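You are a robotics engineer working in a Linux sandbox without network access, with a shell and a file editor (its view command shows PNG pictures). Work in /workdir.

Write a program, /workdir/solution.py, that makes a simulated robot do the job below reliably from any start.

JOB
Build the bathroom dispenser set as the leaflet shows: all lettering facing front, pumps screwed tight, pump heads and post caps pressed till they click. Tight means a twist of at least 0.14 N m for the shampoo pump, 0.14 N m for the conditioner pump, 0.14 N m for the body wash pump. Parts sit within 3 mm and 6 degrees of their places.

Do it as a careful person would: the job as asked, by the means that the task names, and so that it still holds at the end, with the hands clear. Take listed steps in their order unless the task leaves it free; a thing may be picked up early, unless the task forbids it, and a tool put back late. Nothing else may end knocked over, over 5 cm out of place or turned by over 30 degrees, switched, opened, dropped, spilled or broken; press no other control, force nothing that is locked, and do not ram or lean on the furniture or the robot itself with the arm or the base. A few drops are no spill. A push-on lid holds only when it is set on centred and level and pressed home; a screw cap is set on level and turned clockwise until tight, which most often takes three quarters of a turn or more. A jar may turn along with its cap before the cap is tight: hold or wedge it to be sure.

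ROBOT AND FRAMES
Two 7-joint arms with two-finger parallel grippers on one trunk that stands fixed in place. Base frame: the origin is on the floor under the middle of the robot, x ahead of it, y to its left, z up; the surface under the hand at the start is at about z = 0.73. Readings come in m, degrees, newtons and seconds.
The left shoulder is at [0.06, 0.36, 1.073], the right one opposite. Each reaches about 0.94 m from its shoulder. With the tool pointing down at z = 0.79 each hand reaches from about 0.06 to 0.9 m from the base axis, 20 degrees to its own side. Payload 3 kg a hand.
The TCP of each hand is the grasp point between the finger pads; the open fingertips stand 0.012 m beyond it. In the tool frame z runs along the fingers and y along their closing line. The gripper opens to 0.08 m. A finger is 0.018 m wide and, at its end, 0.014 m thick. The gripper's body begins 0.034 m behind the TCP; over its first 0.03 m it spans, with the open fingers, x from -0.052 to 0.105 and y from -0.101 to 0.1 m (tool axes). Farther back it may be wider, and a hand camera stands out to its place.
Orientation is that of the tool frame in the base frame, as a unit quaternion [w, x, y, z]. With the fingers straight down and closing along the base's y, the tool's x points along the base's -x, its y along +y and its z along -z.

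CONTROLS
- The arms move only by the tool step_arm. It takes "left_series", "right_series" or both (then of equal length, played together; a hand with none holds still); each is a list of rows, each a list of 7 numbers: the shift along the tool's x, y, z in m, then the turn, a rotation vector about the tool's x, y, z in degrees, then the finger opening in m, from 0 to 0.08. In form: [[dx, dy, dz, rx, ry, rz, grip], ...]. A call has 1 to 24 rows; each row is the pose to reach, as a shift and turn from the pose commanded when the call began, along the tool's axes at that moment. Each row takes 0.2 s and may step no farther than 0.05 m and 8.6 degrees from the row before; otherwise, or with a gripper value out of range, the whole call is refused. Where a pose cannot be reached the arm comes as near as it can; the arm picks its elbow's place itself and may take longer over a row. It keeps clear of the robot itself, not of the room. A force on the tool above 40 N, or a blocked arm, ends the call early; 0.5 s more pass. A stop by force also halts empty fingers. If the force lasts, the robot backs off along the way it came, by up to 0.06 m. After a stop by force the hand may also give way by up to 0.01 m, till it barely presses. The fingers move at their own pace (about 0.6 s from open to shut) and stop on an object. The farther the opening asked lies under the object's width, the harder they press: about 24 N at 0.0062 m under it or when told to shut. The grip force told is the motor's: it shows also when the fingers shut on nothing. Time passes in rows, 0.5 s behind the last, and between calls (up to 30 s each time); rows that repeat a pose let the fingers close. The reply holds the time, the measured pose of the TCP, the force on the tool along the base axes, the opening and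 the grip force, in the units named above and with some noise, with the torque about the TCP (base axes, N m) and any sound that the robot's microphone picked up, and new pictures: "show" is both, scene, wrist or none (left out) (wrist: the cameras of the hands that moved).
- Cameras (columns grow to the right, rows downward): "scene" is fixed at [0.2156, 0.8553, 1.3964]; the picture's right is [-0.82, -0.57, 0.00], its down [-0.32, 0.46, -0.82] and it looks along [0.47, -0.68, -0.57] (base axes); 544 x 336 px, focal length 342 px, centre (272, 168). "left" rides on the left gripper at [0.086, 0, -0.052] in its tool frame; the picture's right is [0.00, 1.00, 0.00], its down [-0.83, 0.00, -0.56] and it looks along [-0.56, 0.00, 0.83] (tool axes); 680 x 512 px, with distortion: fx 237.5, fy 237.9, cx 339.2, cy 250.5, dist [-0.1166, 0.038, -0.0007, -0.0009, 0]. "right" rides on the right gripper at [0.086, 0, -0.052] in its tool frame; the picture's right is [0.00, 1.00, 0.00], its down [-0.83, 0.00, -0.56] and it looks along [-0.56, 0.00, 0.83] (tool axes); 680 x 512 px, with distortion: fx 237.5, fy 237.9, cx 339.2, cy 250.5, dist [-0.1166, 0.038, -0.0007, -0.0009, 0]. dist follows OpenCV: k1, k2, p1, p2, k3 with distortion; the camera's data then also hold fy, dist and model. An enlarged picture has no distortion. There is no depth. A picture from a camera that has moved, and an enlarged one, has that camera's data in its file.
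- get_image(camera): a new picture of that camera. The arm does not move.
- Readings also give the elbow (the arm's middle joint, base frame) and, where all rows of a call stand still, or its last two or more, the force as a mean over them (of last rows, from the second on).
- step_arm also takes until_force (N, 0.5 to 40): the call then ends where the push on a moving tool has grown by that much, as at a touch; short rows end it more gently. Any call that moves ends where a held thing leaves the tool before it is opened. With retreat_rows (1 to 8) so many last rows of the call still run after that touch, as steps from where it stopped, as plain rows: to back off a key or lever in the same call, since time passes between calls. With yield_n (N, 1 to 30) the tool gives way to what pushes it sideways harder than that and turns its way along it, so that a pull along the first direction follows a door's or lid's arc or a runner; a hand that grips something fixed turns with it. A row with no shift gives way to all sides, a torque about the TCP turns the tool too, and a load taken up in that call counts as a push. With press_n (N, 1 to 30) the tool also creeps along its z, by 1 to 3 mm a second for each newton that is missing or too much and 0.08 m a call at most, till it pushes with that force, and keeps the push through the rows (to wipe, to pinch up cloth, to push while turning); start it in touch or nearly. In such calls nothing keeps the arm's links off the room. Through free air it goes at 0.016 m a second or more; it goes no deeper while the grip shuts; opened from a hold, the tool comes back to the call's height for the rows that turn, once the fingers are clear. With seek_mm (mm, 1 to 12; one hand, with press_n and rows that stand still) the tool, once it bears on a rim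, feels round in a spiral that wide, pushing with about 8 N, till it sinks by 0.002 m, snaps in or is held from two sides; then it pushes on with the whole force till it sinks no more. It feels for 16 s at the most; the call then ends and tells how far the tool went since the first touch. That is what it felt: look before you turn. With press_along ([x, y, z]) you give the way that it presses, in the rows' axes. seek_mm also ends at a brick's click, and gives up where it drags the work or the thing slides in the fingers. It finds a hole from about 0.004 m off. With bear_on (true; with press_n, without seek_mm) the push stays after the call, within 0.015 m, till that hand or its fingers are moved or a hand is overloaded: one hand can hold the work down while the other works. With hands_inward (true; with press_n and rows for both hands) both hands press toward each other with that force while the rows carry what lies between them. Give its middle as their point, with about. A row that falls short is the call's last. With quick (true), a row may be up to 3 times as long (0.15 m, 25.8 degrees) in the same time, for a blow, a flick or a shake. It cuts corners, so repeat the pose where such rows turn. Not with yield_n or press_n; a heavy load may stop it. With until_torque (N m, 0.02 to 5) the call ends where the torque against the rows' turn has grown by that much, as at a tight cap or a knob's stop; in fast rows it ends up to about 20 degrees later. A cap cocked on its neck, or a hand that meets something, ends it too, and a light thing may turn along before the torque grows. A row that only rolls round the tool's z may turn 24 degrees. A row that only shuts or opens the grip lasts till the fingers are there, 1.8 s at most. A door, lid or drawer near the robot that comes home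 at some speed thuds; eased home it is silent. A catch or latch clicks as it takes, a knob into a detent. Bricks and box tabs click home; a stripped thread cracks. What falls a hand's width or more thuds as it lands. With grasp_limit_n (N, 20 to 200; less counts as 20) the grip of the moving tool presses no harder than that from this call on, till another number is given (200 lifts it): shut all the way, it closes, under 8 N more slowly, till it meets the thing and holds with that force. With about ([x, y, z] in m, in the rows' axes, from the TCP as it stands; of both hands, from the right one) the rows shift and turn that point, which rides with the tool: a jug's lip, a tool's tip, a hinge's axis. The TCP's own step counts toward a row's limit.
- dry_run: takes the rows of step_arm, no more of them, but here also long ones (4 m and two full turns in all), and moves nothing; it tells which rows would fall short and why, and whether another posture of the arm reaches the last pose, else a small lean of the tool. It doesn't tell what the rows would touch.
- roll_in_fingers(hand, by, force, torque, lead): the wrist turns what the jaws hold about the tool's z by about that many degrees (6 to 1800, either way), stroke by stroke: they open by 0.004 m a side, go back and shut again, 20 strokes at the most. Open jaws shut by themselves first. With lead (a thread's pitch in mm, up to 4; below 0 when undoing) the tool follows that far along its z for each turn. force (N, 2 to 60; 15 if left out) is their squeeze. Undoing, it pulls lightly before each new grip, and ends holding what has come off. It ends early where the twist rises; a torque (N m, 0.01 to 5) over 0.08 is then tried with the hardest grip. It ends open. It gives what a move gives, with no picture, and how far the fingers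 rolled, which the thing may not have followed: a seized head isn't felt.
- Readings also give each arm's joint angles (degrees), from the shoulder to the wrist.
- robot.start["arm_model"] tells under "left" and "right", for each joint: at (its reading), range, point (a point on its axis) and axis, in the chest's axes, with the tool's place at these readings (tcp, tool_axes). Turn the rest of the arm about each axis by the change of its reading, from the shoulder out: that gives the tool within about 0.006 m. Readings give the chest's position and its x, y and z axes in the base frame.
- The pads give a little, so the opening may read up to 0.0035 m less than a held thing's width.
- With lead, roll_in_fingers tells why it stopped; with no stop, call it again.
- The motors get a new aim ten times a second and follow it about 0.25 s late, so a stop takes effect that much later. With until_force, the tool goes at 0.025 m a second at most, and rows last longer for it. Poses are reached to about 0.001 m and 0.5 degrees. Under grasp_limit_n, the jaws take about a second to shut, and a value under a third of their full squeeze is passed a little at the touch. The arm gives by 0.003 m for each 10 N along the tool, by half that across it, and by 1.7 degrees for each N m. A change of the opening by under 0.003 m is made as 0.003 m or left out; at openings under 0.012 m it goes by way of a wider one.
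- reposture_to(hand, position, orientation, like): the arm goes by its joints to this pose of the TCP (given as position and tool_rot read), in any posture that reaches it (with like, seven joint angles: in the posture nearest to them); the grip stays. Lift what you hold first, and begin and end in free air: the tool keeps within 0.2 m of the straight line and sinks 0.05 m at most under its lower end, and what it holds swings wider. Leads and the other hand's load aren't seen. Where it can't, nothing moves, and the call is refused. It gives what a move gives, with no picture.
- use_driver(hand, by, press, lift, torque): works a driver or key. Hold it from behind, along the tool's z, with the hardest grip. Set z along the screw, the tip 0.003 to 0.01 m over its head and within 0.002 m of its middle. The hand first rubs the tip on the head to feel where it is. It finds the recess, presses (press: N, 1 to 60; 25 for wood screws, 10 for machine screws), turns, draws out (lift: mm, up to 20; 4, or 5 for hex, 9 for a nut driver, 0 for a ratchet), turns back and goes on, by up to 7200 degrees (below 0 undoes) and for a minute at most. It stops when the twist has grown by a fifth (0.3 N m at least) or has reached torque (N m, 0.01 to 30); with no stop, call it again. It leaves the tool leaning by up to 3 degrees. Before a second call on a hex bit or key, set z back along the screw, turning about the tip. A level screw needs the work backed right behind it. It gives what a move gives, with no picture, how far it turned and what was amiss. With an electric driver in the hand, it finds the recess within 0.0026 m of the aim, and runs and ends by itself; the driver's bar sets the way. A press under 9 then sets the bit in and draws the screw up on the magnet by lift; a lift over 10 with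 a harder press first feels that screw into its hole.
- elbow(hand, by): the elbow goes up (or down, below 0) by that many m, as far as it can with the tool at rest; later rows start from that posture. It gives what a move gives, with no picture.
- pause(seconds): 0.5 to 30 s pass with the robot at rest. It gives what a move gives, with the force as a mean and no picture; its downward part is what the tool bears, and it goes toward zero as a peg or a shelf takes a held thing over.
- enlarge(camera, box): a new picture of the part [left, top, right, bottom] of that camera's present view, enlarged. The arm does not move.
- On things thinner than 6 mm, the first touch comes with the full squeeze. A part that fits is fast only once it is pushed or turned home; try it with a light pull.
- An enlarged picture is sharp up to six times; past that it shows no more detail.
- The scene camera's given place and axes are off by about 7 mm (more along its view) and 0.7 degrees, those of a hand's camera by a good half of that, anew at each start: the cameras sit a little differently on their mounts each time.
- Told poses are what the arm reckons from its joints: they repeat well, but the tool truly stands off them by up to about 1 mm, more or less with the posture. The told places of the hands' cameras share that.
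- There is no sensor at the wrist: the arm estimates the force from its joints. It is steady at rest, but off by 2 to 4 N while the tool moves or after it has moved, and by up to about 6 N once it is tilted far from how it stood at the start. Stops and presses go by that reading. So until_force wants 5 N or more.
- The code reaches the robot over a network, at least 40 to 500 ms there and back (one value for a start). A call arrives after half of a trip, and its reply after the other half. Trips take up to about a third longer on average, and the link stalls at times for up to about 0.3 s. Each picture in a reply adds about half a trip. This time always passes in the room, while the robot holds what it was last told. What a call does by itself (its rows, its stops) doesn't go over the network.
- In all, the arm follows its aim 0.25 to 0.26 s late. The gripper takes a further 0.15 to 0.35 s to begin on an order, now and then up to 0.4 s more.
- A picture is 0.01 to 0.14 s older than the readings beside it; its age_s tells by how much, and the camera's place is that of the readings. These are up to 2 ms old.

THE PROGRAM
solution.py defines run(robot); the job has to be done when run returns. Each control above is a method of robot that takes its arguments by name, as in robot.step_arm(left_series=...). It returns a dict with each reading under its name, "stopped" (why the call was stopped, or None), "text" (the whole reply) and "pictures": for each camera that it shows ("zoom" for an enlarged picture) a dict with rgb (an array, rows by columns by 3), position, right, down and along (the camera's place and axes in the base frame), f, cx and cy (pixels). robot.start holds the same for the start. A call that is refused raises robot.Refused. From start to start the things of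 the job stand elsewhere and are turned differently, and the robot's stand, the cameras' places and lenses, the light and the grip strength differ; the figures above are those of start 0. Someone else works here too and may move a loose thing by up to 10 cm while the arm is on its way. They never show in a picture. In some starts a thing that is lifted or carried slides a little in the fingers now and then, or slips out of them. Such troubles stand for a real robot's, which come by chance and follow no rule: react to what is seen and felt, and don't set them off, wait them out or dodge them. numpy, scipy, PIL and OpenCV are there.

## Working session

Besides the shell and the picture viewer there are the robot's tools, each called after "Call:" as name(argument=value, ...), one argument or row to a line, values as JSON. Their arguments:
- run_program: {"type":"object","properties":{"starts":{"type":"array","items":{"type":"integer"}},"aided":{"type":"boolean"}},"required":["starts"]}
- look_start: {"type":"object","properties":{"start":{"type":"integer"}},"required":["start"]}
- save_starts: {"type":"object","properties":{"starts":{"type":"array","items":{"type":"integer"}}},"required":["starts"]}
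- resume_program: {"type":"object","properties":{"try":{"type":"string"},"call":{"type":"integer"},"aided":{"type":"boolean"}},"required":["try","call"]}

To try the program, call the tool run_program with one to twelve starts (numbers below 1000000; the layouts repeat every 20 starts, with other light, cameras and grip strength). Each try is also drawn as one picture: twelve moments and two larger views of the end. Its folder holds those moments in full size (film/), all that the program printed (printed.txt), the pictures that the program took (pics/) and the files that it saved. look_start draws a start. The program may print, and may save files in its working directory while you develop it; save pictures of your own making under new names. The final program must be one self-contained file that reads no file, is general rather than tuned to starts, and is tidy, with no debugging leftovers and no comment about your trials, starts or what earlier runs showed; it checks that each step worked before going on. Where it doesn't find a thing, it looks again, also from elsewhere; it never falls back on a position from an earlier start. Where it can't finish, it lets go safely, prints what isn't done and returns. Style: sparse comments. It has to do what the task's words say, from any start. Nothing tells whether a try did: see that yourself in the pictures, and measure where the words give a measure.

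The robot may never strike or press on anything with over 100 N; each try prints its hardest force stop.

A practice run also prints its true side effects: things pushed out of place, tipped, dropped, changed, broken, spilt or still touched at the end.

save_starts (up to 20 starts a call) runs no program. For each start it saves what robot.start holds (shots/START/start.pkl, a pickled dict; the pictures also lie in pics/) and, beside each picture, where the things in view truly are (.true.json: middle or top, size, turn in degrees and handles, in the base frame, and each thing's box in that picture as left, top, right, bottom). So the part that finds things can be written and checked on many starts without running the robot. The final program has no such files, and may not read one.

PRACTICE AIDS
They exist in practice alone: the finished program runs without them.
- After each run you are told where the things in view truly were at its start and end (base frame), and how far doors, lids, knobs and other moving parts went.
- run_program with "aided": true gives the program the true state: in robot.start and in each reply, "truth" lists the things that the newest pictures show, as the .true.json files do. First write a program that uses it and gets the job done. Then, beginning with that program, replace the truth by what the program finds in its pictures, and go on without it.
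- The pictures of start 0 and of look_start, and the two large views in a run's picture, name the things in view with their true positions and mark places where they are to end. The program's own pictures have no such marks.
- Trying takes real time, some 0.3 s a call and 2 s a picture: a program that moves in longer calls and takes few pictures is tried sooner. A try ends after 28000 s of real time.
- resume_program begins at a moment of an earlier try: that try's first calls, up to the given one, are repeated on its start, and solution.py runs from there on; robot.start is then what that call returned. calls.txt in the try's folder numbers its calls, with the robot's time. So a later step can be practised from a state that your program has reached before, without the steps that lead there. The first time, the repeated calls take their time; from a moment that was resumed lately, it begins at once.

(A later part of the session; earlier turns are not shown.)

```bash
cd /workdir; for s in 9 5; do d=runs/032_start$s; ls $d | head -30; tail -20 $d/printed.txt; tail -20 $d/log.txt; tail -5 $d/calls.txt; done
```

```text
calls.txt
film
film.png
log.txt
pics
printed.txt
solution.py
state_40.pkl
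v001.pkl
v002.pkl
v003.pkl
v004.pkl
v005.pkl
v006.pkl
v007.pkl
v008.pkl
v009.pkl
v010.pkl
v011.pkl
v012.pkl
v013.pkl
v014.pkl
v015.pkl
v016.pkl
v017.pkl
v018.pkl
  #40 v18 t81 c23 cand plate rack (404.5 332.4 730.6 y94.6 t0.0) 0.816 0.850 0.000 
  #40 v18 t81 c23 found plate rack (404.5 332.4 730.6 y94.6 t0.0) 
  #40 v18 t81 c24 cand lock bar (520.2 360.6 742.6 y98.1 t0.0) 0.759 0.855 0.000 
  #40 v18 t81 c24 found lock bar (520.2 360.6 742.6 y98.1 t0.0)  | err -0.8 -0.4 0.6 y0.1 truetilt 0
  #40 v18 t81 c25 cand shampoo pump head (504.0 -315.2 730.6 y-1.6 t0.0) 0.978 0.649 0.000 
  #40 v18 t81 c25 found shampoo pump head (504.0 -315.2 730.6 y-1.6 t0.0)  | err 0.7 -0.1 0.8 y2.4 truetilt 0
  #40 v18 t81 c26 cand conditioner pump head (414.5 -152.3 730.6 y11.3 t0.0) 0.944 0.913 0.000 
  #40 v18 t81 c26 found conditioner pump head (414.5 -152.3 730.6 y11.3 t0.0)  | err -0.2 0.0 0.8 y-0.7 truetilt 0
  #40 v18 t81 c27 cand body wash pump head (438.8 -99.8 730.6 y-82.1 t0.0) 0.911 0.498 0.000 
  #40 v18 t81 c27 found body wash pump head (438.8 -99.8 730.6 y-82.1 t0.0)  | err 2.0 0.6 0.8 y-1.1 truetilt 0
  #40 v18 t81 c27 cand left post cap (385.7 -254.0 730.6 y-11.6 t0.0) 0.762 0.886 0.000 
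  #40 v18 t81 c27 found left post cap (385.7 -254.0 730.6 y-11.6 t0.0)  | err -0.3 -0.0 1.1 y0.0 truetilt 0
  #40 v18 t81 c28 cand right post cap (474.1 -167.6 730.6 y4.7 t0.0) 0.726 0.863 0.000 
  #40 v18 t81 c28 found right post cap (474.1 -167.6 730.6 y4.7 t0.0)  | err 0.1 0.4 1.1 y-0.0 truetilt 0
  #40 v18 t81 c28 face shampoo bottle (743.7 248.7 730.6 y-68.3 t0.0) 0.006 458.370 
  #40 v18 t81 c28 face shampoo bottle (743.7 248.7 730.6 y-158.3 t0.0) 0.004 360.914 
  #40 v18 t81 c28 face conditioner bottle (604.4 265.4 730.6 y5.5 t0.0) 0.095 471.669 
  #40 v18 t81 c28 face body wash bottle (662.4 494.1 730.6 y-33.8 t0.0) 0.001 545.792 
  #40 v18 t81 c31 spot stand (496.2 65.3 730.6 y-115.6 t0.0) -0.434 0.042 0.000 1.286 
== state 40 before shampoo bottle
38 77.3 s enlarge
39 81.4 s step_arm
40 81.5 s enlarge
41 87.0 s step_arm
42 90.8 s step_arm
calls.txt
film
film.png
log.txt
pics
printed.txt
solution.py
v001.pkl
v002.pkl
v003.pkl
v004.pkl
v005.pkl
v006.pkl
v007.pkl
v008.pkl
v009.pkl
v010.pkl
v011.pkl
v012.pkl
v013.pkl
v014.pkl
v015.pkl
v016.pkl
v017.pkl
v018.pkl
  #40 v18 t93 c14 cand body wash bottle (650.0 337.2 730.4 y63.5 t0.0) 0.967 0.841 0.000 
  #40 v18 t93 c15 found body wash bottle (650.0 337.2 730.4 y63.5 t0.0)  | err -0.0 1.2 1.3 y0.5 truetilt 0
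  #40 v18 t93 c16 cand plate rack (417.0 286.2 730.4 y81.5 t0.0) 0.800 0.886 0.000 
  #40 v18 t93 c16 found plate rack (417.0 286.2 730.4 y81.5 t0.0) 
  #40 v18 t93 c17 cand lock bar (552.5 377.1 742.4 y92.8 t0.0) 0.816 0.766 0.000 
  #40 v18 t93 c18 found lock bar (552.5 377.1 742.4 y92.8 t0.0)  | err -0.5 1.1 0.4 y-0.2 truetilt 0
  #40 v18 t93 c18 cand shampoo pump head (525.6 -166.6 730.4 y-92.4 t0.0) 0.927 0.734 0.000 
  #40 v18 t93 c18 found shampoo pump head (525.6 -166.6 730.4 y-92.4 t0.0)  | err -0.3 0.9 0.6 y-1.4 truetilt 0
  #40 v18 t93 c19 cand conditioner pump head (457.4 -127.3 730.4 y-111.4 t0.0) 0.867 0.877 0.000 
  #40 v18 t93 c19 found conditioner pump head (457.4 -127.3 730.4 y-111.4 t0.0)  | err 0.3 1.0 0.6 y-1.4 truetilt 0
  #40 v18 t93 c20 cand body wash pump head (430.7 -212.5 730.4 y-62.2 t0.0) 0.827 0.530 0.000 
  #40 v18 t93 c20 found body wash pump head (430.7 -212.5 730.4 y-62.2 t0.0)  | err 1.2 0.9 0.6 y-1.2 truetilt 0
  #40 v18 t93 c21 cand left post cap (490.4 -251.9 730.4 y16.4 t0.0) 0.593 0.864 0.000 
  #40 v18 t93 c21 found left post cap (490.4 -251.9 730.4 y16.4 t0.0)  | err -0.6 0.1 0.9 y0.0 truetilt 0
  #40 v18 t93 c21 cand right post cap (535.6 -117.8 730.4 y-12.4 t0.0) 0.514 0.865 0.000 
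  #40 v18 t93 c21 found right post cap (535.6 -117.8 730.4 y-12.4 t0.0)  | err -0.4 0.2 0.9 y-0.0 truetilt 0
  #40 v18 t93 c21 face shampoo bottle (679.0 433.0 730.4 y41.5 t0.0) 0.005 349.205 
  #40 v18 t93 c21 face shampoo bottle (679.0 433.0 730.4 y-48.5 t0.0) 0.004 507.425 
  #40 v18 t93 c21 face conditioner bottle (726.5 548.9 730.4 y-73.3 t0.0) 0.003 425.859 
  #40 v18 t93 c21 face body wash bottle (650.0 337.2 730.4 y-116.5 t0.0) 0.072 395.560 
36 83.3 s enlarge
37 88.3 s step_arm
38 88.6 s enlarge
39 93.0 s step_arm
40 93.3 s enlarge
```

```bash
cd /workdir/dev; cat p0_head.py p1_fit.py p2_parts.py
```

```text
"""Builds the bathroom dispenser set in the order of its leaflet."""
import collections
import contextlib
import dataclasses
import functools
import itertools

import cv2
import numpy as np
from scipy import ndimage
from scipy.spatial.transform import Rotation

MM = 0.001
EX, EY, EZ = np.eye(3)
ZERO = np.zeros(3)
CUBE = np.array(list(itertools.product((-1, 1), repeat=3)))


class Trouble(Exception):
    """A step did not work; it may be tried again."""


# ---------------------------------------------------------------- frames

def rot(vec):
    return Rotation.from_rotvec(vec).as_matrix()


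def rotvec(R):
    return Rotation.from_matrix(R).as_rotvec()


def frame(p=ZERO, R=None):
    T = np.eye(4)
    T[:3, 3] = p
    if R is not None:
        T[:3, :3] = R
    return T


def mm(x=0.0, y=0.0, z=0.0, yaw=0.0, pitch=0.0):
    """Frame from millimetres and degrees."""
    return frame(np.array([x, y, z]) * MM, rot(EZ * np.radians(yaw)) @ rot(EY * np.radians(pitch)))


def inv(T):
    return frame(-T[:3, :3].T @ T[:3, 3], T[:3, :3].T)


def apply(T, P):
    return np.asarray(P) @ T[:3, :3].T + T[:3, 3]


def nudged(T, d):
    """T shifted by d[:3] and turned by d[3:] in its own axes."""
    return T @ frame(d[:3], rot(d[3:6]))


def raised(T, dz):
    return frame(EZ * dz) @ T


def spun(T, angle):
    """T turned about the vertical through its origin."""
    return frame(T[:3, 3], rot(EZ * np.radians(angle)) @ T[:3, :3])


def yaw_of(T):
    return np.degrees(np.arctan2(T[1, 0], T[0, 0]))


def tilt_of(T):
    return np.degrees(np.arccos(np.clip(T[2, 2], -1, 1)))


def wrap(a, period=360.0):
    return (a + period / 2) % period - period / 2


def unit(v):
    return v / (np.linalg.norm(v, axis=-1, keepdims=True) + 1e-12)


def apart(A, B):
    """Distance (m) and angle (degrees) between two frames."""
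    return np.linalg.norm(A[:3, 3] - B[:3, 3]), np.degrees(np.linalg.norm(rotvec(A[:3, :3].T @ B[:3, :3])))


DOWN = frame(R=np.diag([-1.0, 1.0, -1.0]))


# ---------------------------------------------------------------- shapes and their fit to pictures

class Shape:
    """Edges and solids of a part; built in millimetres, kept in metres."""

    def __init__(self, step=3.0):
        self.step = step
        self.rows, self.boxes, self.tubes = [], [], []

    def table(self):
        return np.array(self.rows)

    def hulls(self):
        """The corners of each solid."""
        turn = np.linspace(0, 2 * np.pi, 12, endpoint=False)
        rims = [[(x + r * np.cos(a), y + r * np.sin(a), z) for a in turn for z in (z0, z1)]
                for x, y, z0, z1, r in self.tubes]
        return [c + h * CUBE for c, h in self.boxes] + [np.array(rim) for rim in rims]

    def bounds(self):
        P = np.concatenate(self.hulls)
        return (P.max(0) + P.min(0)) / 2, (P.max(0) - P.min(0)) / 2

    def corners(self, margin=0.0):
        return self.bounds[0] + (self.bounds[1] + margin) * CUBE

    def _add(self, P, T, n1, n2, r, weight):
        for row in zip(P, *(np.broadcast_to(v, P.shape) for v in (T, n1, n2))):
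            self.rows.append(np.concatenate([row[0] * MM, *row[1:], [r * MM, weight]]))
        return self

    def line(self, a, b, n1=EZ, n2=EZ, r=0.0, weight=1.0):
        a, b = np.array(a, float), np.array(b, float)
        n = max(2, int(round(np.linalg.norm(b - a) / self.step)))
        s = (np.arange(n)[:, None] + 0.8) / (n + 0.6)
        return self._add(a + s * (b - a), unit(b - a), n1, n2, r, weight)

    def ring(self, x, y, z, radius, up=1, out=0, r=0.0, weight=1.0):
        a = np.linspace(0, 2 * np.pi, max(24, int(6.3 * radius / self.step)), endpoint=False)
        e = np.stack([np.cos(a), np.sin(a), 0 * a], 1)
        P = np.array([x, y, z - up * r]) + e * (radius - r)
        return self._add(P, np.cross(EZ, e), EZ * up, e if out else EZ * up, r, weight)

    def window(self, x, y, z, w, d):
        c = [(x - w / 2, y - d / 2, z), (x + w / 2, y - d / 2, z), (x + w / 2, y + d / 2, z), (x - w / 2, y + d / 2, z)]
        for i in range(4):
            self.line(c[i - 1], c[i])
        return self

    def box(self, x, y, z0, z1, w, d, r=0.0, foot=0.0, weight=1.0):
        c, h = np.array([x, y, (z0 + z1) / 2]), np.array([w, d, z1 - z0]) / 2
        self.boxes.append((c * MM, (h - 0.3 * r - 0.1) * MM))
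        for k, si, sj in itertools.product(range(3), (-1, 1), (-1, 1)):
            n1, n2 = np.eye(3)[k - 1] * si, np.eye(3)[k - 2] * sj
            share = weight * (foot if min(n1[2], n2[2]) < 0 else 1.0)
            if share:
                mid, half = c + (n1 + n2) * (h - r), np.eye(3)[k] * (h - r)
                self.line(mid - half, mid + half, n1, n2, r, share)
        return self

    def tube(self, x, y, z0, z1, radius, r=0.0, top=1.0, foot=0.0, weight=1.0):
        self.tubes.append(np.array([x, y, z0 + 0.3 * r + 0.1, z1 - 0.3 * r - 0.1, radius - 0.3 * r - 0.15]) * MM)
        self.line((x, y, z0 + r), (x, y, z1 - r), ZERO, ZERO, radius, weight)
        for z, up, share in ((z1, 1, top), (z0, -1, foot)):
            if share:
                self.ring(x, y, z, radius, up, 1, r, share * weight)
        return self

    def include(self, other, p):
        """Takes in another shape, shifted by p (m)."""
        self.rows += [np.concatenate([row[:3] + p, row[3:]]) for row in other.rows[::max(1, round(self.step / other.step))]]
        self.boxes += [(c + p, h) for c, h in other.boxes]
        self.tubes += [tube + (p[0], p[1], p[2], p[2], 0) for tube in other.tubes]
        return self

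    def hides(self, P, eye):
        """Which points lie behind a solid as seen from eye (own frame)."""
        D = eye - P
        D = np.where(np.abs(D) < 1e-9, 1e-9, D)
        hit = np.zeros(len(P), bool)
        for c, h in self.boxes:
            a, b = (c - h - P) / D, (c + h - P) / D
            hit |= np.maximum(np.minimum(a, b).max(1), 0) < np.minimum(np.maximum(a, b).min(1), 1)
        for x, y, z0, z1, radius in self.tubes:
            Q = P[:, :2] - (x, y)
            dd, qd = (D[:, :2] ** 2).sum(1), (Q * D[:, :2]).sum(1)
            root = np.sqrt(np.maximum(qd ** 2 - dd * ((Q ** 2).sum(1) - radius ** 2), 0))
            a, b = (z0 - P[:, 2]) / D[:, 2], (z1 - P[:, 2]) / D[:, 2]
            near = np.maximum(np.maximum((-qd - root) / dd, np.minimum(a, b)), 0)
            hit |= near < np.minimum(np.minimum((-qd + root) / dd, np.maximum(a, b)), 1)
        return hit

    def distance(self, P):
        """Signed distance of the points (own frame) to the nearest solid."""
        spans = [np.abs(P - c) - h for c, h in self.boxes]
        for x, y, z0, z1, radius in self.tubes:
            spans.append(np.stack([np.hypot(P[:, 0] - x, P[:, 1] - y) - radius,
                                   np.abs(P[:, 2] - (z0 + z1) / 2) - (z1 - z0) / 2], 1))
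        return np.min([np.linalg.norm(np.maximum(s, 0), axis=1) + np.minimum(s.max(1), 0) for s in spans], 0)

    def gap(self, balls, T, most):
        """Least distance to the balls (rows of x, y, z, radius), which T puts into the own frame."""
        P = apply(T, balls[:, :3])
        near = (np.abs(P - self.bounds[0]) - self.bounds[1]).max(1) - balls[:, 3] < most
        return min(most, (self.distance(P[near]) - balls[near, 3]).min()) if near.any() else most

    def outline(self, eye):
        """Points, tangents and weights of the edges that show from eye (own frame)."""
        E = self.table
        P, T, n1, n2, r, w = E[:, :3], E[:, 3:6], E[:, 6:9], E[:, 9:12], E[:, 12:13], E[:, 13]
        ray = unit(eye - P)
        side = unit(np.cross(T, ray))
        steep = np.abs((T * ray).sum(1)) < 0.97
        sharp = (r[:, 0] == 0) & (np.maximum((n1 * ray).sum(1), (n2 * ray).sum(1)) > 0.05)
        keep = [(P, sharp)]
        for s in (side, -side):
            keep.append((P + r * s, (r[:, 0] > 0) & (np.minimum((s * n1).sum(1), (s * n2).sum(1)) > -1e-6)))
        index = np.concatenate([np.nonzero(k & steep)[0] for _, k in keep])
        Q = np.concatenate([q[k & steep] for q, k in keep])
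        seen = ~self.hides(Q, eye)
        return Q[seen], T[index][seen], w[index][seen]


class Lens:
    """A hand camera's told mount, and what the true one differs by."""
    SPREAD = np.array([3e-3] * 3 + [6e-3] * 3)

    def __init__(self, mount):
        self.mount, self.error, self.table = mount, np.zeros(6), np.zeros(3)


def camera_axes(pic):
    u, _, vt = np.linalg.svd(np.array([pic['right'], pic['down'], pic['along']], float).T)
    return u @ vt


class View:
    """An undistorted picture, taken by a hand whose TCP stood at tcp."""

    def __init__(self, pic, lens, tcp, opening):
        self.rgb, self.lens, self.opening = pic['rgb'], lens, opening
        self.f, self.centre = float(pic['f']), np.array([pic['cx'], pic['cy']], float)
        self.tool = frame(tcp, camera_axes(pic) @ lens.mount[:3, :3].T)
        self.told = self.tool @ lens.mount
        self.size = np.array(self.rgb.shape[1::-1])
        self._blurs = {}

    def tone(self, blur=0.8):
        if blur not in self._blurs:
            self._blurs[blur] = cv2.GaussianBlur(self.rgb.astype(np.float32), (0, 0), blur)
        return self._blurs[blur]

    def pose(self, error=None):
        return nudged(self.told, self.lens.error if error is None else error)

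    def eye(self):
        return self.pose()[:3, 3]

    def project(self, P, error=None):
        Q = apply(inv(self.pose(error)), P)
        return self.centre + self.f * Q[..., :2] / np.maximum(Q[..., 2:], 1e-3)

    def scale(self, P):
        """Pixels to the metre at P."""
        return self.f / max(apply(inv(self.pose()), P)[2], 0.02)

    def shows(self, P, margin=3, hand=True):
        uv = self.project(P)
        ok = ((uv > margin) & (uv < self.size - 1 - margin)).all(-1)
        if hand and self.opening is not None:
            back = inv(self.tool)
            ok &= ~hand_screen(round(self.opening, 3)).hides(apply(back, P), apply(back, self.eye()))
        return ok

    def edges(self, shape, T, others=()):
        """The shape's visible edge points: own frame, pixels, pixel normals, weights."""
        eye = self.eye()
        Q, D, w = shape.outline(apply(inv(T), eye))
        P = apply(T, Q)
        ok = self.shows(P)
        for other, O in others:
            ok &= ~other.hides(apply(inv(O), P), apply(inv(O), eye))
        uv = self.project(P[ok])
        along = unit(self.project(apply(T, Q[ok] + 1e-4 * D[ok])) - uv)
        return Q[ok], uv, along[:, ::-1] * (1, -1), w[ok]


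def sample(img, uv):
    flat = np.asarray(uv, np.float32).reshape(-1, 2)
    padded = np.resize(flat, (len(flat) // 1024 + 1, 1024, 2))
    out = cv2.remap(img, padded, None, cv2.INTER_LINEAR, borderMode=cv2.BORDER_REPLICATE)
    return out.reshape((-1,) + img.shape[2:])[:len(flat)].reshape(np.shape(uv)[:-1] + img.shape[2:])


def find_edges(view, uv, normal, reach):
    """Offsets (px) of the likeliest edges along the normals, and the trust in each."""
    n = int(np.ceil(reach)) + 1
    across = uv[:, None] + np.arange(-n - 1, n + 2)[None, :, None] * normal[:, None]
    along = (normal[:, ::-1] * (1, -1))[:, None]
    strip = sum(sample(view.tone(), across + k * along) for k in (-1.5, 0, 1.5)) / 3
    g = np.sqrt((((strip[:, 2:] - strip[:, :-2]) / 2) ** 2).mean(-1))
    d = np.arange(-n + 1, n)
    mid = g[:, 1:-1]
    strength = ((mid >= g[:, :-2]) & (mid > g[:, 2:])) * mid / (strip[:, 2:-2].mean(-1) + 14)
    merit = strength / (strength + 0.06) * np.exp(-0.5 * (d / (0.7 * reach)) ** 2)
    k, i = merit.argmax(1), np.arange(len(uv))
    a, b, c = g[i, k], g[i, k + 1], g[i, k + 2]
    offset = d[k] + np.clip(0.5 * (c - a) / np.maximum(2 * b - a - c, 1e-6), -0.5, 0.5)
    return offset, strength[i, k] ** 2 / (strength[i, k] ** 2 + 0.03 ** 2)


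class Sight:
    """A shape at a pose in some views. spread tells how far each of its six degrees of
    freedom may give (m, rad), in the axes of pivot; others are the (shape, pose) pairs that may hide it."""

    def __init__(self, shape, pose, views, spread, others=(), pivot=np.eye(4)):
        self.shape, self.pose, self.views, self.others, self.pivot = shape, pose, views, others, pivot
        self.spread, self.share = np.array(spread, float), 0.0


def refine(sights, reach=(3, 2, 1.2, 0.8, 0.6), lens=None):
    """Moves the sights (and the lens, if given) onto the edges within reach (mm) of them.
    Leaves in each sight the share of its outline that was found."""
    spread = np.concatenate([s.spread for s in sights] + [Lens.SPREAD if lens else np.zeros(6)])
    active = np.nonzero(spread)[0]
    x = np.concatenate([np.zeros(6 * len(sights)), lens.error if lens else np.zeros(6)])
    starts = [(s.pose @ s.pivot, inv(s.pivot)) for s in sights]

    def moved(x):
        return [nudged(T, x[6 * k:6 * k + 6]) @ back for k, (T, back) in enumerate(starts)]

    for span in reach:
        found, totals = [], np.full(len(sights), 8.0)
        for k, sight in enumerate(sights):
            for view in sight.views:
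                Q, uv, normal, w = view.edges(sight.shape, sight.pose, sight.others)
                if len(Q):
                    px = max(1.5, span * MM * view.scale(apply(sight.pose, Q.mean(0))))
                    offset, trust = find_edges(view, uv, normal, px)
                    found.append((k, view, Q, uv + offset[:, None] * normal, normal, w * trust, px))
                    totals[k] += w.sum()
        if not found:
            return

        def misses(x):
            poses = moved(x)
            return np.concatenate([((v.project(apply(poses[k], Q), x[-6:] if lens else None) - goal) * n).sum(1)
                                   for k, v, Q, goal, n, _, _ in found])

        owner = np.concatenate([np.full(len(f[2]), f[0]) for f in found])
        trust = np.concatenate([f[5] for f in found])
        width = np.concatenate([np.full(len(f[2]), 0.4 * f[6]) for f in found])
        weight = trust / (3 * width) ** 2
        e = misses(x)
        J = np.stack([(misses(x + 1e-6 * np.eye(len(x))[i]) - e) / 1e-6 for i in active], 1)
        step = np.zeros(len(active))
        for _ in range(6):
            W = weight / (1 + ((e + J @ step) / width) ** 2) ** 2
            H = J.T @ (J * W[:, None]) + np.diag(spread[active] ** -2)
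            step = -np.linalg.solve(H, J.T @ (W * e) + x[active] / spread[active] ** 2)
        x[active] += step
        near = trust * (np.abs(e + J @ step) < 2 * width)
        for k, (sight, T) in enumerate(zip(sights, moved(x))):
            sight.pose, sight.share = T, near[owner == k].sum() / totals[k]
        if lens:
            lens.error = x[-6:].copy()


def fit(shape, pose, views, spread=(1, 1, 0, 0, 0, 1), reach=(3, 2, 1.2, 0.8, 0.6), others=(), pivot=None):
    """The fitted pose and the share of the outline found; spread is in the axes of pivot, else of the base."""
    sight = Sight(shape, pose, views, spread, others, frame(R=pose[:3, :3].T) if pivot is None else inv(pose) @ pivot)
    refine([sight], reach)
    return sight.pose, sight.share


def search(shape, poses, views, span, step, others=(), keep=1):
    """Best poses among those given, each shifted level by up to span (mm). Returns (score, pose) pairs."""
    ticks = np.arange(-int(span / step), int(span / step) + 1) * step * MM
    shifts = np.array([(x, y, 0) for x in ticks for y in ticks])
    slopes = []
    for view in views:
        blur = round(max(0.8, 0.45 * step * MM * view.scale(poses[0][:3, 3])), 1)
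        tone = np.log(view.tone(blur) + 14)
        gx, gy = (cv2.Sobel(tone, -1, *k, ksize=1) * (blur + 0.6) / 2.8 for k in ((1, 0), (0, 1)))
        tensor = np.stack([(gx * gx).mean(2), 2 * (gx * gy).mean(2), (gy * gy).mean(2)], -1)
        slopes.append(tensor / (tensor[..., :1] + tensor[..., 2:] + 0.03 ** 2))
    ranked = []
    for T in poses:
        score, total = np.zeros(len(shifts)), 1e-9
        for view, slope in zip(views, slopes):
            Q, _, n, w = view.edges(shape, T, others)
            some = slice(None, None, len(Q) // 200 + 1)
            Q, n, w = Q[some], n[some], w[some]
            if len(Q):
                uv = view.project(apply(T, Q)[None] + shifts[:, None])
                cos2 = np.stack([n[:, 0] ** 2 - n[:, 1] ** 2, 2 * n[:, 0] * n[:, 1], n[:, 1] ** 2 - n[:, 0] ** 2], 1)
                score += np.einsum('spk,pk->s', sample(slope, uv), cos2 * w[:, None])
                total += w.sum()
        ranked.append((score.max() / total, frame(shifts[score.argmax()]) @ T))
    return sorted(ranked, key=lambda pair: -pair[0])[:keep]


# ---------------------------------------------------------------- the parts (mm, origin under the middle, front toward -y)

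PITCH, POCKET_Y, FLOOR, SLOT_Y, POST_X, POST_TOP, PIN_TOP = 62.0, 16.0, 10.0, -41.0, 106.0, 108.7, 128.0
SEAT, CAP_SEAT, PUMP_SEAT, HEAD_SEAT, LEAD = 12.0, 116.3, 121.0, 147.5, 3.0


def stand_shape():
    s = Shape(4).box(0, 0, 0, FLOOR, 240, 100, foot=0.3)
    s.box(0, 16.3, FLOOR, 34.6, 182.4, 57.6).box(0, SLOT_Y, FLOOR, 19.3, 180.2, 10.9)
    for x in (-PITCH, 0, PITCH):
        s.window(x, POCKET_Y, 34.6, 50.4, 50.4).window(x, SLOT_Y, 19.3, 51.9, 5.6)
    for x in (-POST_X, POST_X):
        s.tube(x, POCKET_Y, FLOOR, POST_TOP, 5.9).tube(x, POCKET_Y, POST_TOP, PIN_TOP - 0.6, 3.95, 1.3)
    return s


def bottle_shape(w=48, h=96.0, rv=5.5, rt=5.5, rb=5.5, neck=11.55, top=121.9, bore=8.35):
    s = Shape(2.5).box(0, 0, 0, h - 0.5, w - 1, w - 1, 6, weight=0).tube(0, 0, h + 4, top, neck).ring(0, 0, top, bore)
    for out, along in ((EX, EY), (EY, -EX), (-EX, -EY), (-EY, EX)):
        corner = (out + along) * (w / 2 - rv)
        s.line(corner + 5 * EZ, corner + (h - 6) * EZ, out, along, rv)
        for z, up, r, weight in ((h - rt, EZ, rt, 1.5), (rb, -EZ, rb, 0.6)):
            middle = out * (w / 2 - r) + z * EZ
            s.line(middle - 19 * along, middle + 19 * along, out, up, r, weight)
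    return s


def bar_shape(l=240, w=40, t=8, big=13.0, small=4.8):
    s = Shape(3).box(0, 0, 0, t, l, w, foot=0.5)
    for x, radius in ((-POST_X, small), (-PITCH, big), (0, big), (PITCH, big), (POST_X, small)):
        s.ring(x, 0, t, radius)
    return s


def cap_shape(r=9, h=15, top=19, r2=5):
    s = Shape(1).tube(0, 0, 0, h, r, foot=0.6)
    s.tubes.append(np.array([0, 0, h, top - 0.1, r2]) * MM)
    return s.ring(0, 0, top, r2)


def head_shape(r=12, z0=8.8, z1=20.4, f=2.8, skirt=8.8, l=35.8, w=8.1, s0=12.8, s1=18.1):
    s = Shape(1.2).tube(0, 0, z0, z1, r, f, foot=1).tube(0, 0, 0, z0, skirt, top=0, foot=0.5)
    return s.box(0, -(l + 8) / 2, s0, s1, w, l - 8, 1.0, foot=1)


def pump_shape(r=15.53, h=16, r0=15.86, stem=4.55, top=36.8, r1=3.5, c=1.5, tube=2.7):
    s = Shape(1.5).tube(0, 0, 0, h, r, 0.6).ring(0, 0, 0, r0, -1, 1, weight=0.6)
    s.tube(0, 0, h, top - c, stem, top=0).ring(0, 0, top, r1)
    return s.tube(0, 0, -84, 0, tube, top=0, weight=0.2)


def plate_shape(l=50, t=4, h=28):
    s = Shape(1.2).box(0, 0, 0, h, l, t, foot=0.3)
    for stripe in (24.4, 25.55):
        s.line((-21, -t / 2, stripe), (21, -t / 2, stripe), -EY, -EY, weight=0.5)
    return s


def pump_rack_shape(l=190, w=44, z0=92, z1=100, bw=64, bh=10, wall=10):
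    s = Shape(4).box(0, 0, z0, z1, l, w, foot=0.5).box(0, 0, 0, bh, l, bw, foot=0.3)
    return s.box(-(l - wall) / 2, 0, bh, z0, wall, w).box((l - wall) / 2, 0, bh, z0, wall, w)


def plate_rack_shape(l=230, w=34, h=11, slot=5.2):
    s = Shape(4).box(0, 0, 0, h, l, w, foot=0.3)
    return s.line((-l / 2, slot / 2, h), (l / 2, slot / 2, h)).line((-l / 2, -slot / 2, h), (l / 2, -slot / 2, h))


def bar_rest_shape(x=74, t=10, w=50, h=12, spine=12, sh=5):
    return Shape(2).box(-x, 0, 0, h, t, w).box(x, 0, 0, h, t, w).box(0, 0, 0, sh, 2 * x, spine)


STAND, BOTTLE, BAR, CAP, HEAD = stand_shape(), bottle_shape(), bar_shape(), cap_shape(), head_shape()
PUMP, PLATE, PUMP_RACK, PLATE_RACK, BAR_REST = pump_shape(), plate_shape(), pump_rack_shape(), plate_rack_shape(), bar_rest_shape()
LEAFLET, LEAFLET_LEAN = Shape(100).box(0, 30, 0, 314, 421, 60), frame(R=rot(-EX * np.radians(29)))
```

```bash
cd /workdir/dev; cat p3_arm.py
```

```text
# ---------------------------------------------------------------- the arms

HOVER, UPPER_ARM, FOREARM = 55 * MM, 0.3266, 0.3928
ELBOW_OUT = (-90, 50, 100, 158, -100, 50, 90)


def finger_edges(opening):
    """Edges of the two fingers as the hand camera sees them, in the tool frame."""
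    shape = Shape(0.7)
    for a, b in (((7.40, 2.5, 10.67), (7.40, 7.0, 10.67)), ((-9.00, 1.5, -5.40), (-9.00, 6.0, -5.40)),
                 ((9.12, 9.36, -4.8), (8.89, 9.45, 7.7)), ((7.0, 7.92, -6.25), (-7.0, 7.93, -6.24)),
                 ((8.93, 14.38, -3.8), (8.73, 14.42, 7.2)), ((9.09, 16.34, -7.34), (9.89, 21.63, -16.41)),
                 ((-9.16, 8.99, -7.58), (-9.83, 14.08, -16.54))):
        for side in (-1, 1):
            shape.line(*[(x, side * (opening * 500 + y), z) for x, y, z in (a, b)], EX, EX)
    return shape


@functools.lru_cache(maxsize=None)
def hand_screen(opening):
    """The parts of the hand that hide things from its own camera."""
    shape, half = Shape(100).box(0, 0, -100, -33, 46, 206), opening * 500
    for side in (-1, 1):
        shape.box(0, side * (half + 7.5), -7, 12.5, 20, 16).box(0, side * (half + 15), -20, -6, 22, 18)
        shape.box(0, side * (half + 21), -35, -19, 23, 16)
    return shape


def skin(x0, x1, y0, y1, z0, z1, step, radius=0.0):
    """Balls on the faces of a box (mm in, m out)."""
    axes = [np.linspace(a, b, int(np.ceil(abs(b - a) / step)) + 1) for a, b in ((x0, x1), (y0, y1), (z0, z1))]
    grid = np.stack(np.meshgrid(*axes, radius, indexing='ij'), -1)[:, :, :, 0]
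    shell = np.ones(grid.shape[:3], bool)
    shell[1:-1, 1:-1, 1:-1] = False
    return grid[shell] * MM


@functools.lru_cache(maxsize=None)
def hand_skin(opening):
    """Balls on the hand's surface, in the tool frame."""
    half = opening * 500
    parts = [skin(-21, 21, -101, 101, -100, -35.5, 8, 3), skin(-28, 28, -100, 100, -140, -100, 14, 5),
             skin(-51, -28, -16, 16, -85, -47, 8, 3), skin(71, 104, -15, 15, -67, -35, 7, 3),
             skin(22, 70, -6, 6, -100, -55, 12, 3)]
    turn = np.linspace(0, 2 * np.pi, 24, endpoint=False)
    for z, radius in ((-100, 42), (-115, 42), (-130, 42), (-150, 44), (-180, 50), (-220, 55), (-270, 55)):
        parts.append(np.array([(radius * np.cos(a), radius * np.sin(a), z, 8) for a in turn]) * MM)
    for side in (-1, 1):
        for y0, y1, z0, z1 in ((0, 14.5, -6, 11.5), (8, 22, -18, -12), (14, 28, -34, -26)):
            parts.append(skin(-9, 9, side * (half + y0), side * (half + y1), z0, z1, 5))
    return np.concatenate(parts)


def loaded_hand(opening, shape, held):
    edges = shape.table[::2]
    return np.concatenate([hand_skin(round(opening, 3)), np.c_[apply(held, edges[:, :3]), edges[:, 12]]])


def closing_yaw(T):
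    return np.degrees(np.arctan2(-T[0, 1], T[1, 1]))


class Arm:
    """One arm. aim is the pose last commanded, pose the one last measured."""

    def __init__(self, robot, side):
        self.robot, self.side, self.sign = robot, side, 1 if side == 'left' else -1
        start, self.sounds = robot.start, ''
        self.note(start)
        self.aim, self.samples = self.pose, 3
        self.opening, self.fingers, self.calibrated = round(self.width, 3), None, False
        self.load = self.held = self.source = self.lost = None
        self.elbow_out = False
        self.home = mm(430, self.sign * 540, 1090) @ DOWN
        self.shoulder = np.array(start['chest position']) + start['arm_model'][side]['point'][0]
        pic = start['pictures'][side]
        self.lens = Lens(inv(self.pose) @ frame(pic['position'], camera_axes(pic)))
        self.matrix = np.array([[pic['f'], 0, pic['cx']], [0, pic.get('fy', pic['f']), pic['cy']], [0, 0, 1]])
        self.dist = np.array(pic.get('dist', np.zeros(5)), float)
        self.size = np.array(pic['rgb'].shape[1::-1])

    def note(self, reply):
        def read(name):
            return np.array(reply[f'{self.side}_{name}'], float)

        self.pose = frame(read('position'), Rotation.from_quat(np.roll(read('tool_rot'), -1)).as_matrix())
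        self.force, self.torque, self.joints = read('wrist_force'), read('torque'), read('joint angles')
        self.width, self.squeeze = float(read('gripper_width')), float(read('gripper_force'))
        self.sounds += reply.get('heard', '')
        return reply

    def resync(self):
        self.aim, self.samples = self.pose, 0

    # ---- reach

    def bearing(self, T):
        d = T[:3, 3] - 0.2 * T[:3, 2] - self.shoulder
        return np.degrees(np.arctan2(d[1], d[0]))

    def roll(self, T):
        """How far the last joint stands from the middle of its range at this pose."""
        return wrap(closing_yaw(T) - self.bearing(T) + 45 * self.sign)

    def wrist(self, T):
        """Where the wrist is from the shoulder: along the tool and across it."""
        d = T[:3, 3] - 0.207 * T[:3, 2] - self.shoulder
        along = d @ T[:3, 2]
        return along, np.linalg.norm(d - along * T[:3, 2]) - 0.088

    def stretch(self, T):
        return np.hypot(*self.wrist(T))

    def cramped(self, T):
        """Whether the sixth joint would be at its end unless the elbow swings out."""
        along, across = self.wrist(T)
        stretch = np.hypot(along, across)
        at_wrist = np.arccos(np.clip((FOREARM ** 2 + stretch ** 2 - UPPER_ARM ** 2) / (2 * FOREARM * stretch), -1, 1))
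        return np.degrees(np.arctan2(across, along) - at_wrist) < -13

    def slack(self, T):
        """Room left before a limit of the arm, or before the other one; below zero the pose is out of reach."""
        stretch, side = self.stretch(T), self.sign * (T[1, 3] - 0.1 * T[1, 2])
        return min((0.706 - stretch) / 0.04, (stretch - 0.2) / 0.05, (156 - abs(self.roll(T))) / 20, (side + 0.27) / 0.08)

    def within_reach(self, T, least=0.25):
        """T, shifted toward the shoulder or away from it as far as needed."""
        inward = unit((self.shoulder - T[:3, 3]) * (1, 1, 0))
        for _ in range(30):
            stretch = self.stretch(T)
            if least < stretch < 0.7:
                break
            T = frame((0.01 if stretch > 0.5 else -0.01) * inward) @ T
        return T

    def hover(self, T):
        """Where the hand stands before it goes to T, and after it leaves."""
        return self.within_reach(T @ frame(-HOVER * EZ))

    def balls(self):
        return loaded_hand(self.width, self.load.shape, self.held) if self.load else hand_skin(round(self.width, 3))

    # ---- motion

    def line(self, start, goal, step=0.045, eased=True):
        """Poses from start to goal, turning the way that the last joint allows."""
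        yaws = [self.roll(T) + self.bearing(T) - 45 * self.sign for T in (start, goal)]
        leans = [rot(-EZ * np.radians(yaw)) @ T[:3, :3] for yaw, T in zip(yaws, (start, goal))]
        swing = rotvec(leans[0].T @ leans[1])
        shift = goal[:3, 3] - start[:3, 3]
        size = max(np.linalg.norm(shift) / step, (abs(yaws[1] - yaws[0]) + np.degrees(np.linalg.norm(swing))) / 8.2)
        eased = eased and size > 0.6
        count = max(1, int(np.ceil(size * (1.5 if eased else 1))))
        s = np.arange(1, count + 1) / count
        return [frame(start[:3, 3] + k * shift,
                      rot(EZ * np.radians(yaws[0] + k * (yaws[1] - yaws[0]))) @ leans[0] @ rot(k * swing))
                for k in (s * s * (3 - 2 * s) if eased else s)]

    def rows(self, poses):
        back = inv(self.aim)
        return [[round(float(v), 5) for v in (*D[:3, 3], *np.degrees(rotvec(D[:3, :3])), self.opening)]
                for D in (back @ T for T in poses)]

    def play(self, poses, **options):
        """Runs through the poses. Returns why it stopped, or None."""
        for first in range(0, len(poses), 21):
            chunk, width = poses[first:first + 21], self.width
            reply = self.note(self.robot.step_arm(**{self.side + '_series': self.rows(chunk)}, **options))
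            stopped, self.aim = reply['stopped'], chunk[-1]
            off, turn = apart(self.pose, self.aim)
            short = any('out of reach' in key for key in reply) or off > 0.025 or turn > 10
            if stopped or short:
                self.resync()
            if self.load and (self.width < width - 6 * MM or self.squeeze < 4):
                self.lost, self.load.pose, self.load = self.load, None, None
                raise Trouble(f'the {self.lost.name} slipped out of the fingers')
            if stopped:
                return stopped
            if short and (off > 0.005 or turn > 2):
                raise Trouble(f'the {self.side} arm fell short by {off / MM:.0f} mm and {turn:.0f} degrees')
        return None

    def path(self, goals, step, eased=True):
        poses = [self.aim]
        for goal in goals:
            if max(np.array(apart(poses[-1], goal)) / (1e-4, 0.02)) > 1:
                poses += self.line(poses[-1], goal, step, eased)
        return poses[1:] + [poses[-1]] * 3

    def go(self, *goals, step=0.045):
        """Moves through free air by straight lines and comes to rest."""
        stopped = self.play(self.path(goals, step))
        if stopped:
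            raise Trouble(f'the {self.side} arm was stopped: {stopped}')
        if abs(self.force[2]) < 8:
            self.samples = min(self.samples + 1, 6)
            D = inv(self.aim) @ self.pose
            self.aim = nudged(self.aim, np.concatenate([D[:3, 3], rotvec(D[:3, :3])]) / self.samples)

    def feel(self, *goals, step=0.005, force=8):
        """Moves slowly. Returns whether a touch has stopped it."""
        stopped = self.play(self.path(goals, step, eased=False), until_force=force)
        note('felt', None, None, f'{apart(self.pose, goals[-1])[0] / MM:.1f} left', np.round(self.force, 1))
        return bool(stopped)

    def grip(self, opening, **options):
        self.opening = float(np.clip(opening, 0, 0.08))
        self.play([self.aim] * 4, **options)

    def reposture(self, T, like=None):
        """Goes through free air to T, in the posture nearest to these joint angles or in the usual one, if it can."""
        x, y, z, w = Rotation.from_matrix(T[:3, :3]).as_quat()
        usual = -self.sign * self.bearing(T), 5, 0, 125, 0, 55, self.sign * self.roll(T) - 45
        with contextlib.suppress(self.robot.Refused):
            self.note(self.robot.reposture_to(hand=self.side, position=T[:3, 3].tolist(),
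                                              orientation=[float(v) for v in (w, x, y, z)],
                                              like=[float(v) for v in like or usual]))
            self.aim, self.samples, self.elbow_out = T if apart(self.pose, T)[0] < 0.005 else self.pose, 2, bool(like)

    def unwind(self):
        """Brings the arm back to its usual posture if the shoulder or the elbow has swung round."""
        if max(abs(self.joints[0]), abs(self.joints[2])) > 95 or abs(self.joints[4]) > 70 or self.elbow_out:
            self.reposture(self.aim)

    def parked(self):
        return apart(self.aim, self.home)[0] < 0.01

    # ---- seeing

    def look(self, points=None, box=None):
        """An enlarged picture of the box, or of the part of the view that holds the points."""
        if box is None:
            Q = apply(inv(nudged(self.pose @ self.lens.mount, self.lens.error)), points)
            Q = np.c_[np.clip(Q[:, :2] / np.maximum(Q[:, 2:], 0.01), -1.7, 1.7), np.ones(len(Q))]
            uv = cv2.projectPoints(Q, ZERO, ZERO, self.matrix, self.dist)[0].reshape(-1, 2)
            low, high = np.clip(uv.min(0), 0, self.size), np.clip(uv.max(0), 0, self.size)
            half = self.size / 2 * np.clip(((high - low + 8) / self.size).max(), 1 / 6, 1)
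            middle = np.clip((low + high) / 2, half, self.size - half)
            box = [*(middle - half), *(middle + half)]
        reply = self.robot.enlarge(camera=self.side, box=[int(round(v)) for v in box])
        return View(reply['pictures']['zoom'], self.lens, self.pose[:3, 3], self.width)

    def sight_fingers(self):
        """Ties the camera's place to the fingers that it sees."""
        view = self.look(box=[170, 290, 510, 440])
        shape, view.opening = finger_edges(view.opening), None
        T = search(shape, [view.tool @ mm(z=z) for z in np.arange(-15, 15.1, 1.5)], [view], 14, 0.8)[0][1]
        T, _ = fit(shape, T, [view], (1, 1, 1, 0, 0, 0), (1, 0.7, 0.5, 0.4))
        self.lens.error[:3] -= view.told[:3, :3].T @ (T[:3, 3] - view.tool[:3, 3])
        self.fingers = Sight(shape, view.tool, [view], (3e-4, 3e-4, 0, 0, 0, 0))

    def facing(self, point, distance, yaw, pitch=0.0, off=15.0):
        """Tool pose that has the point at this distance from the camera, off degrees above its axis."""
        T = mm(yaw=yaw, pitch=pitch) @ DOWN
        camera = T @ self.lens.mount
        ray = camera[:3, :3] @ (0, -np.sin(np.radians(off)), np.cos(np.radians(off)))
        return frame(point - distance * ray - camera[:3, 3]) @ T

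    def eye(self, T):
        return (T @ self.lens.mount)[:3, 3]

    def would_see(self, T, point):
        x, y, z = apply(inv(T @ self.lens.mount), point)
        return abs(x) < 0.9 * z and -0.8 * z < y < 0.2 * z
```

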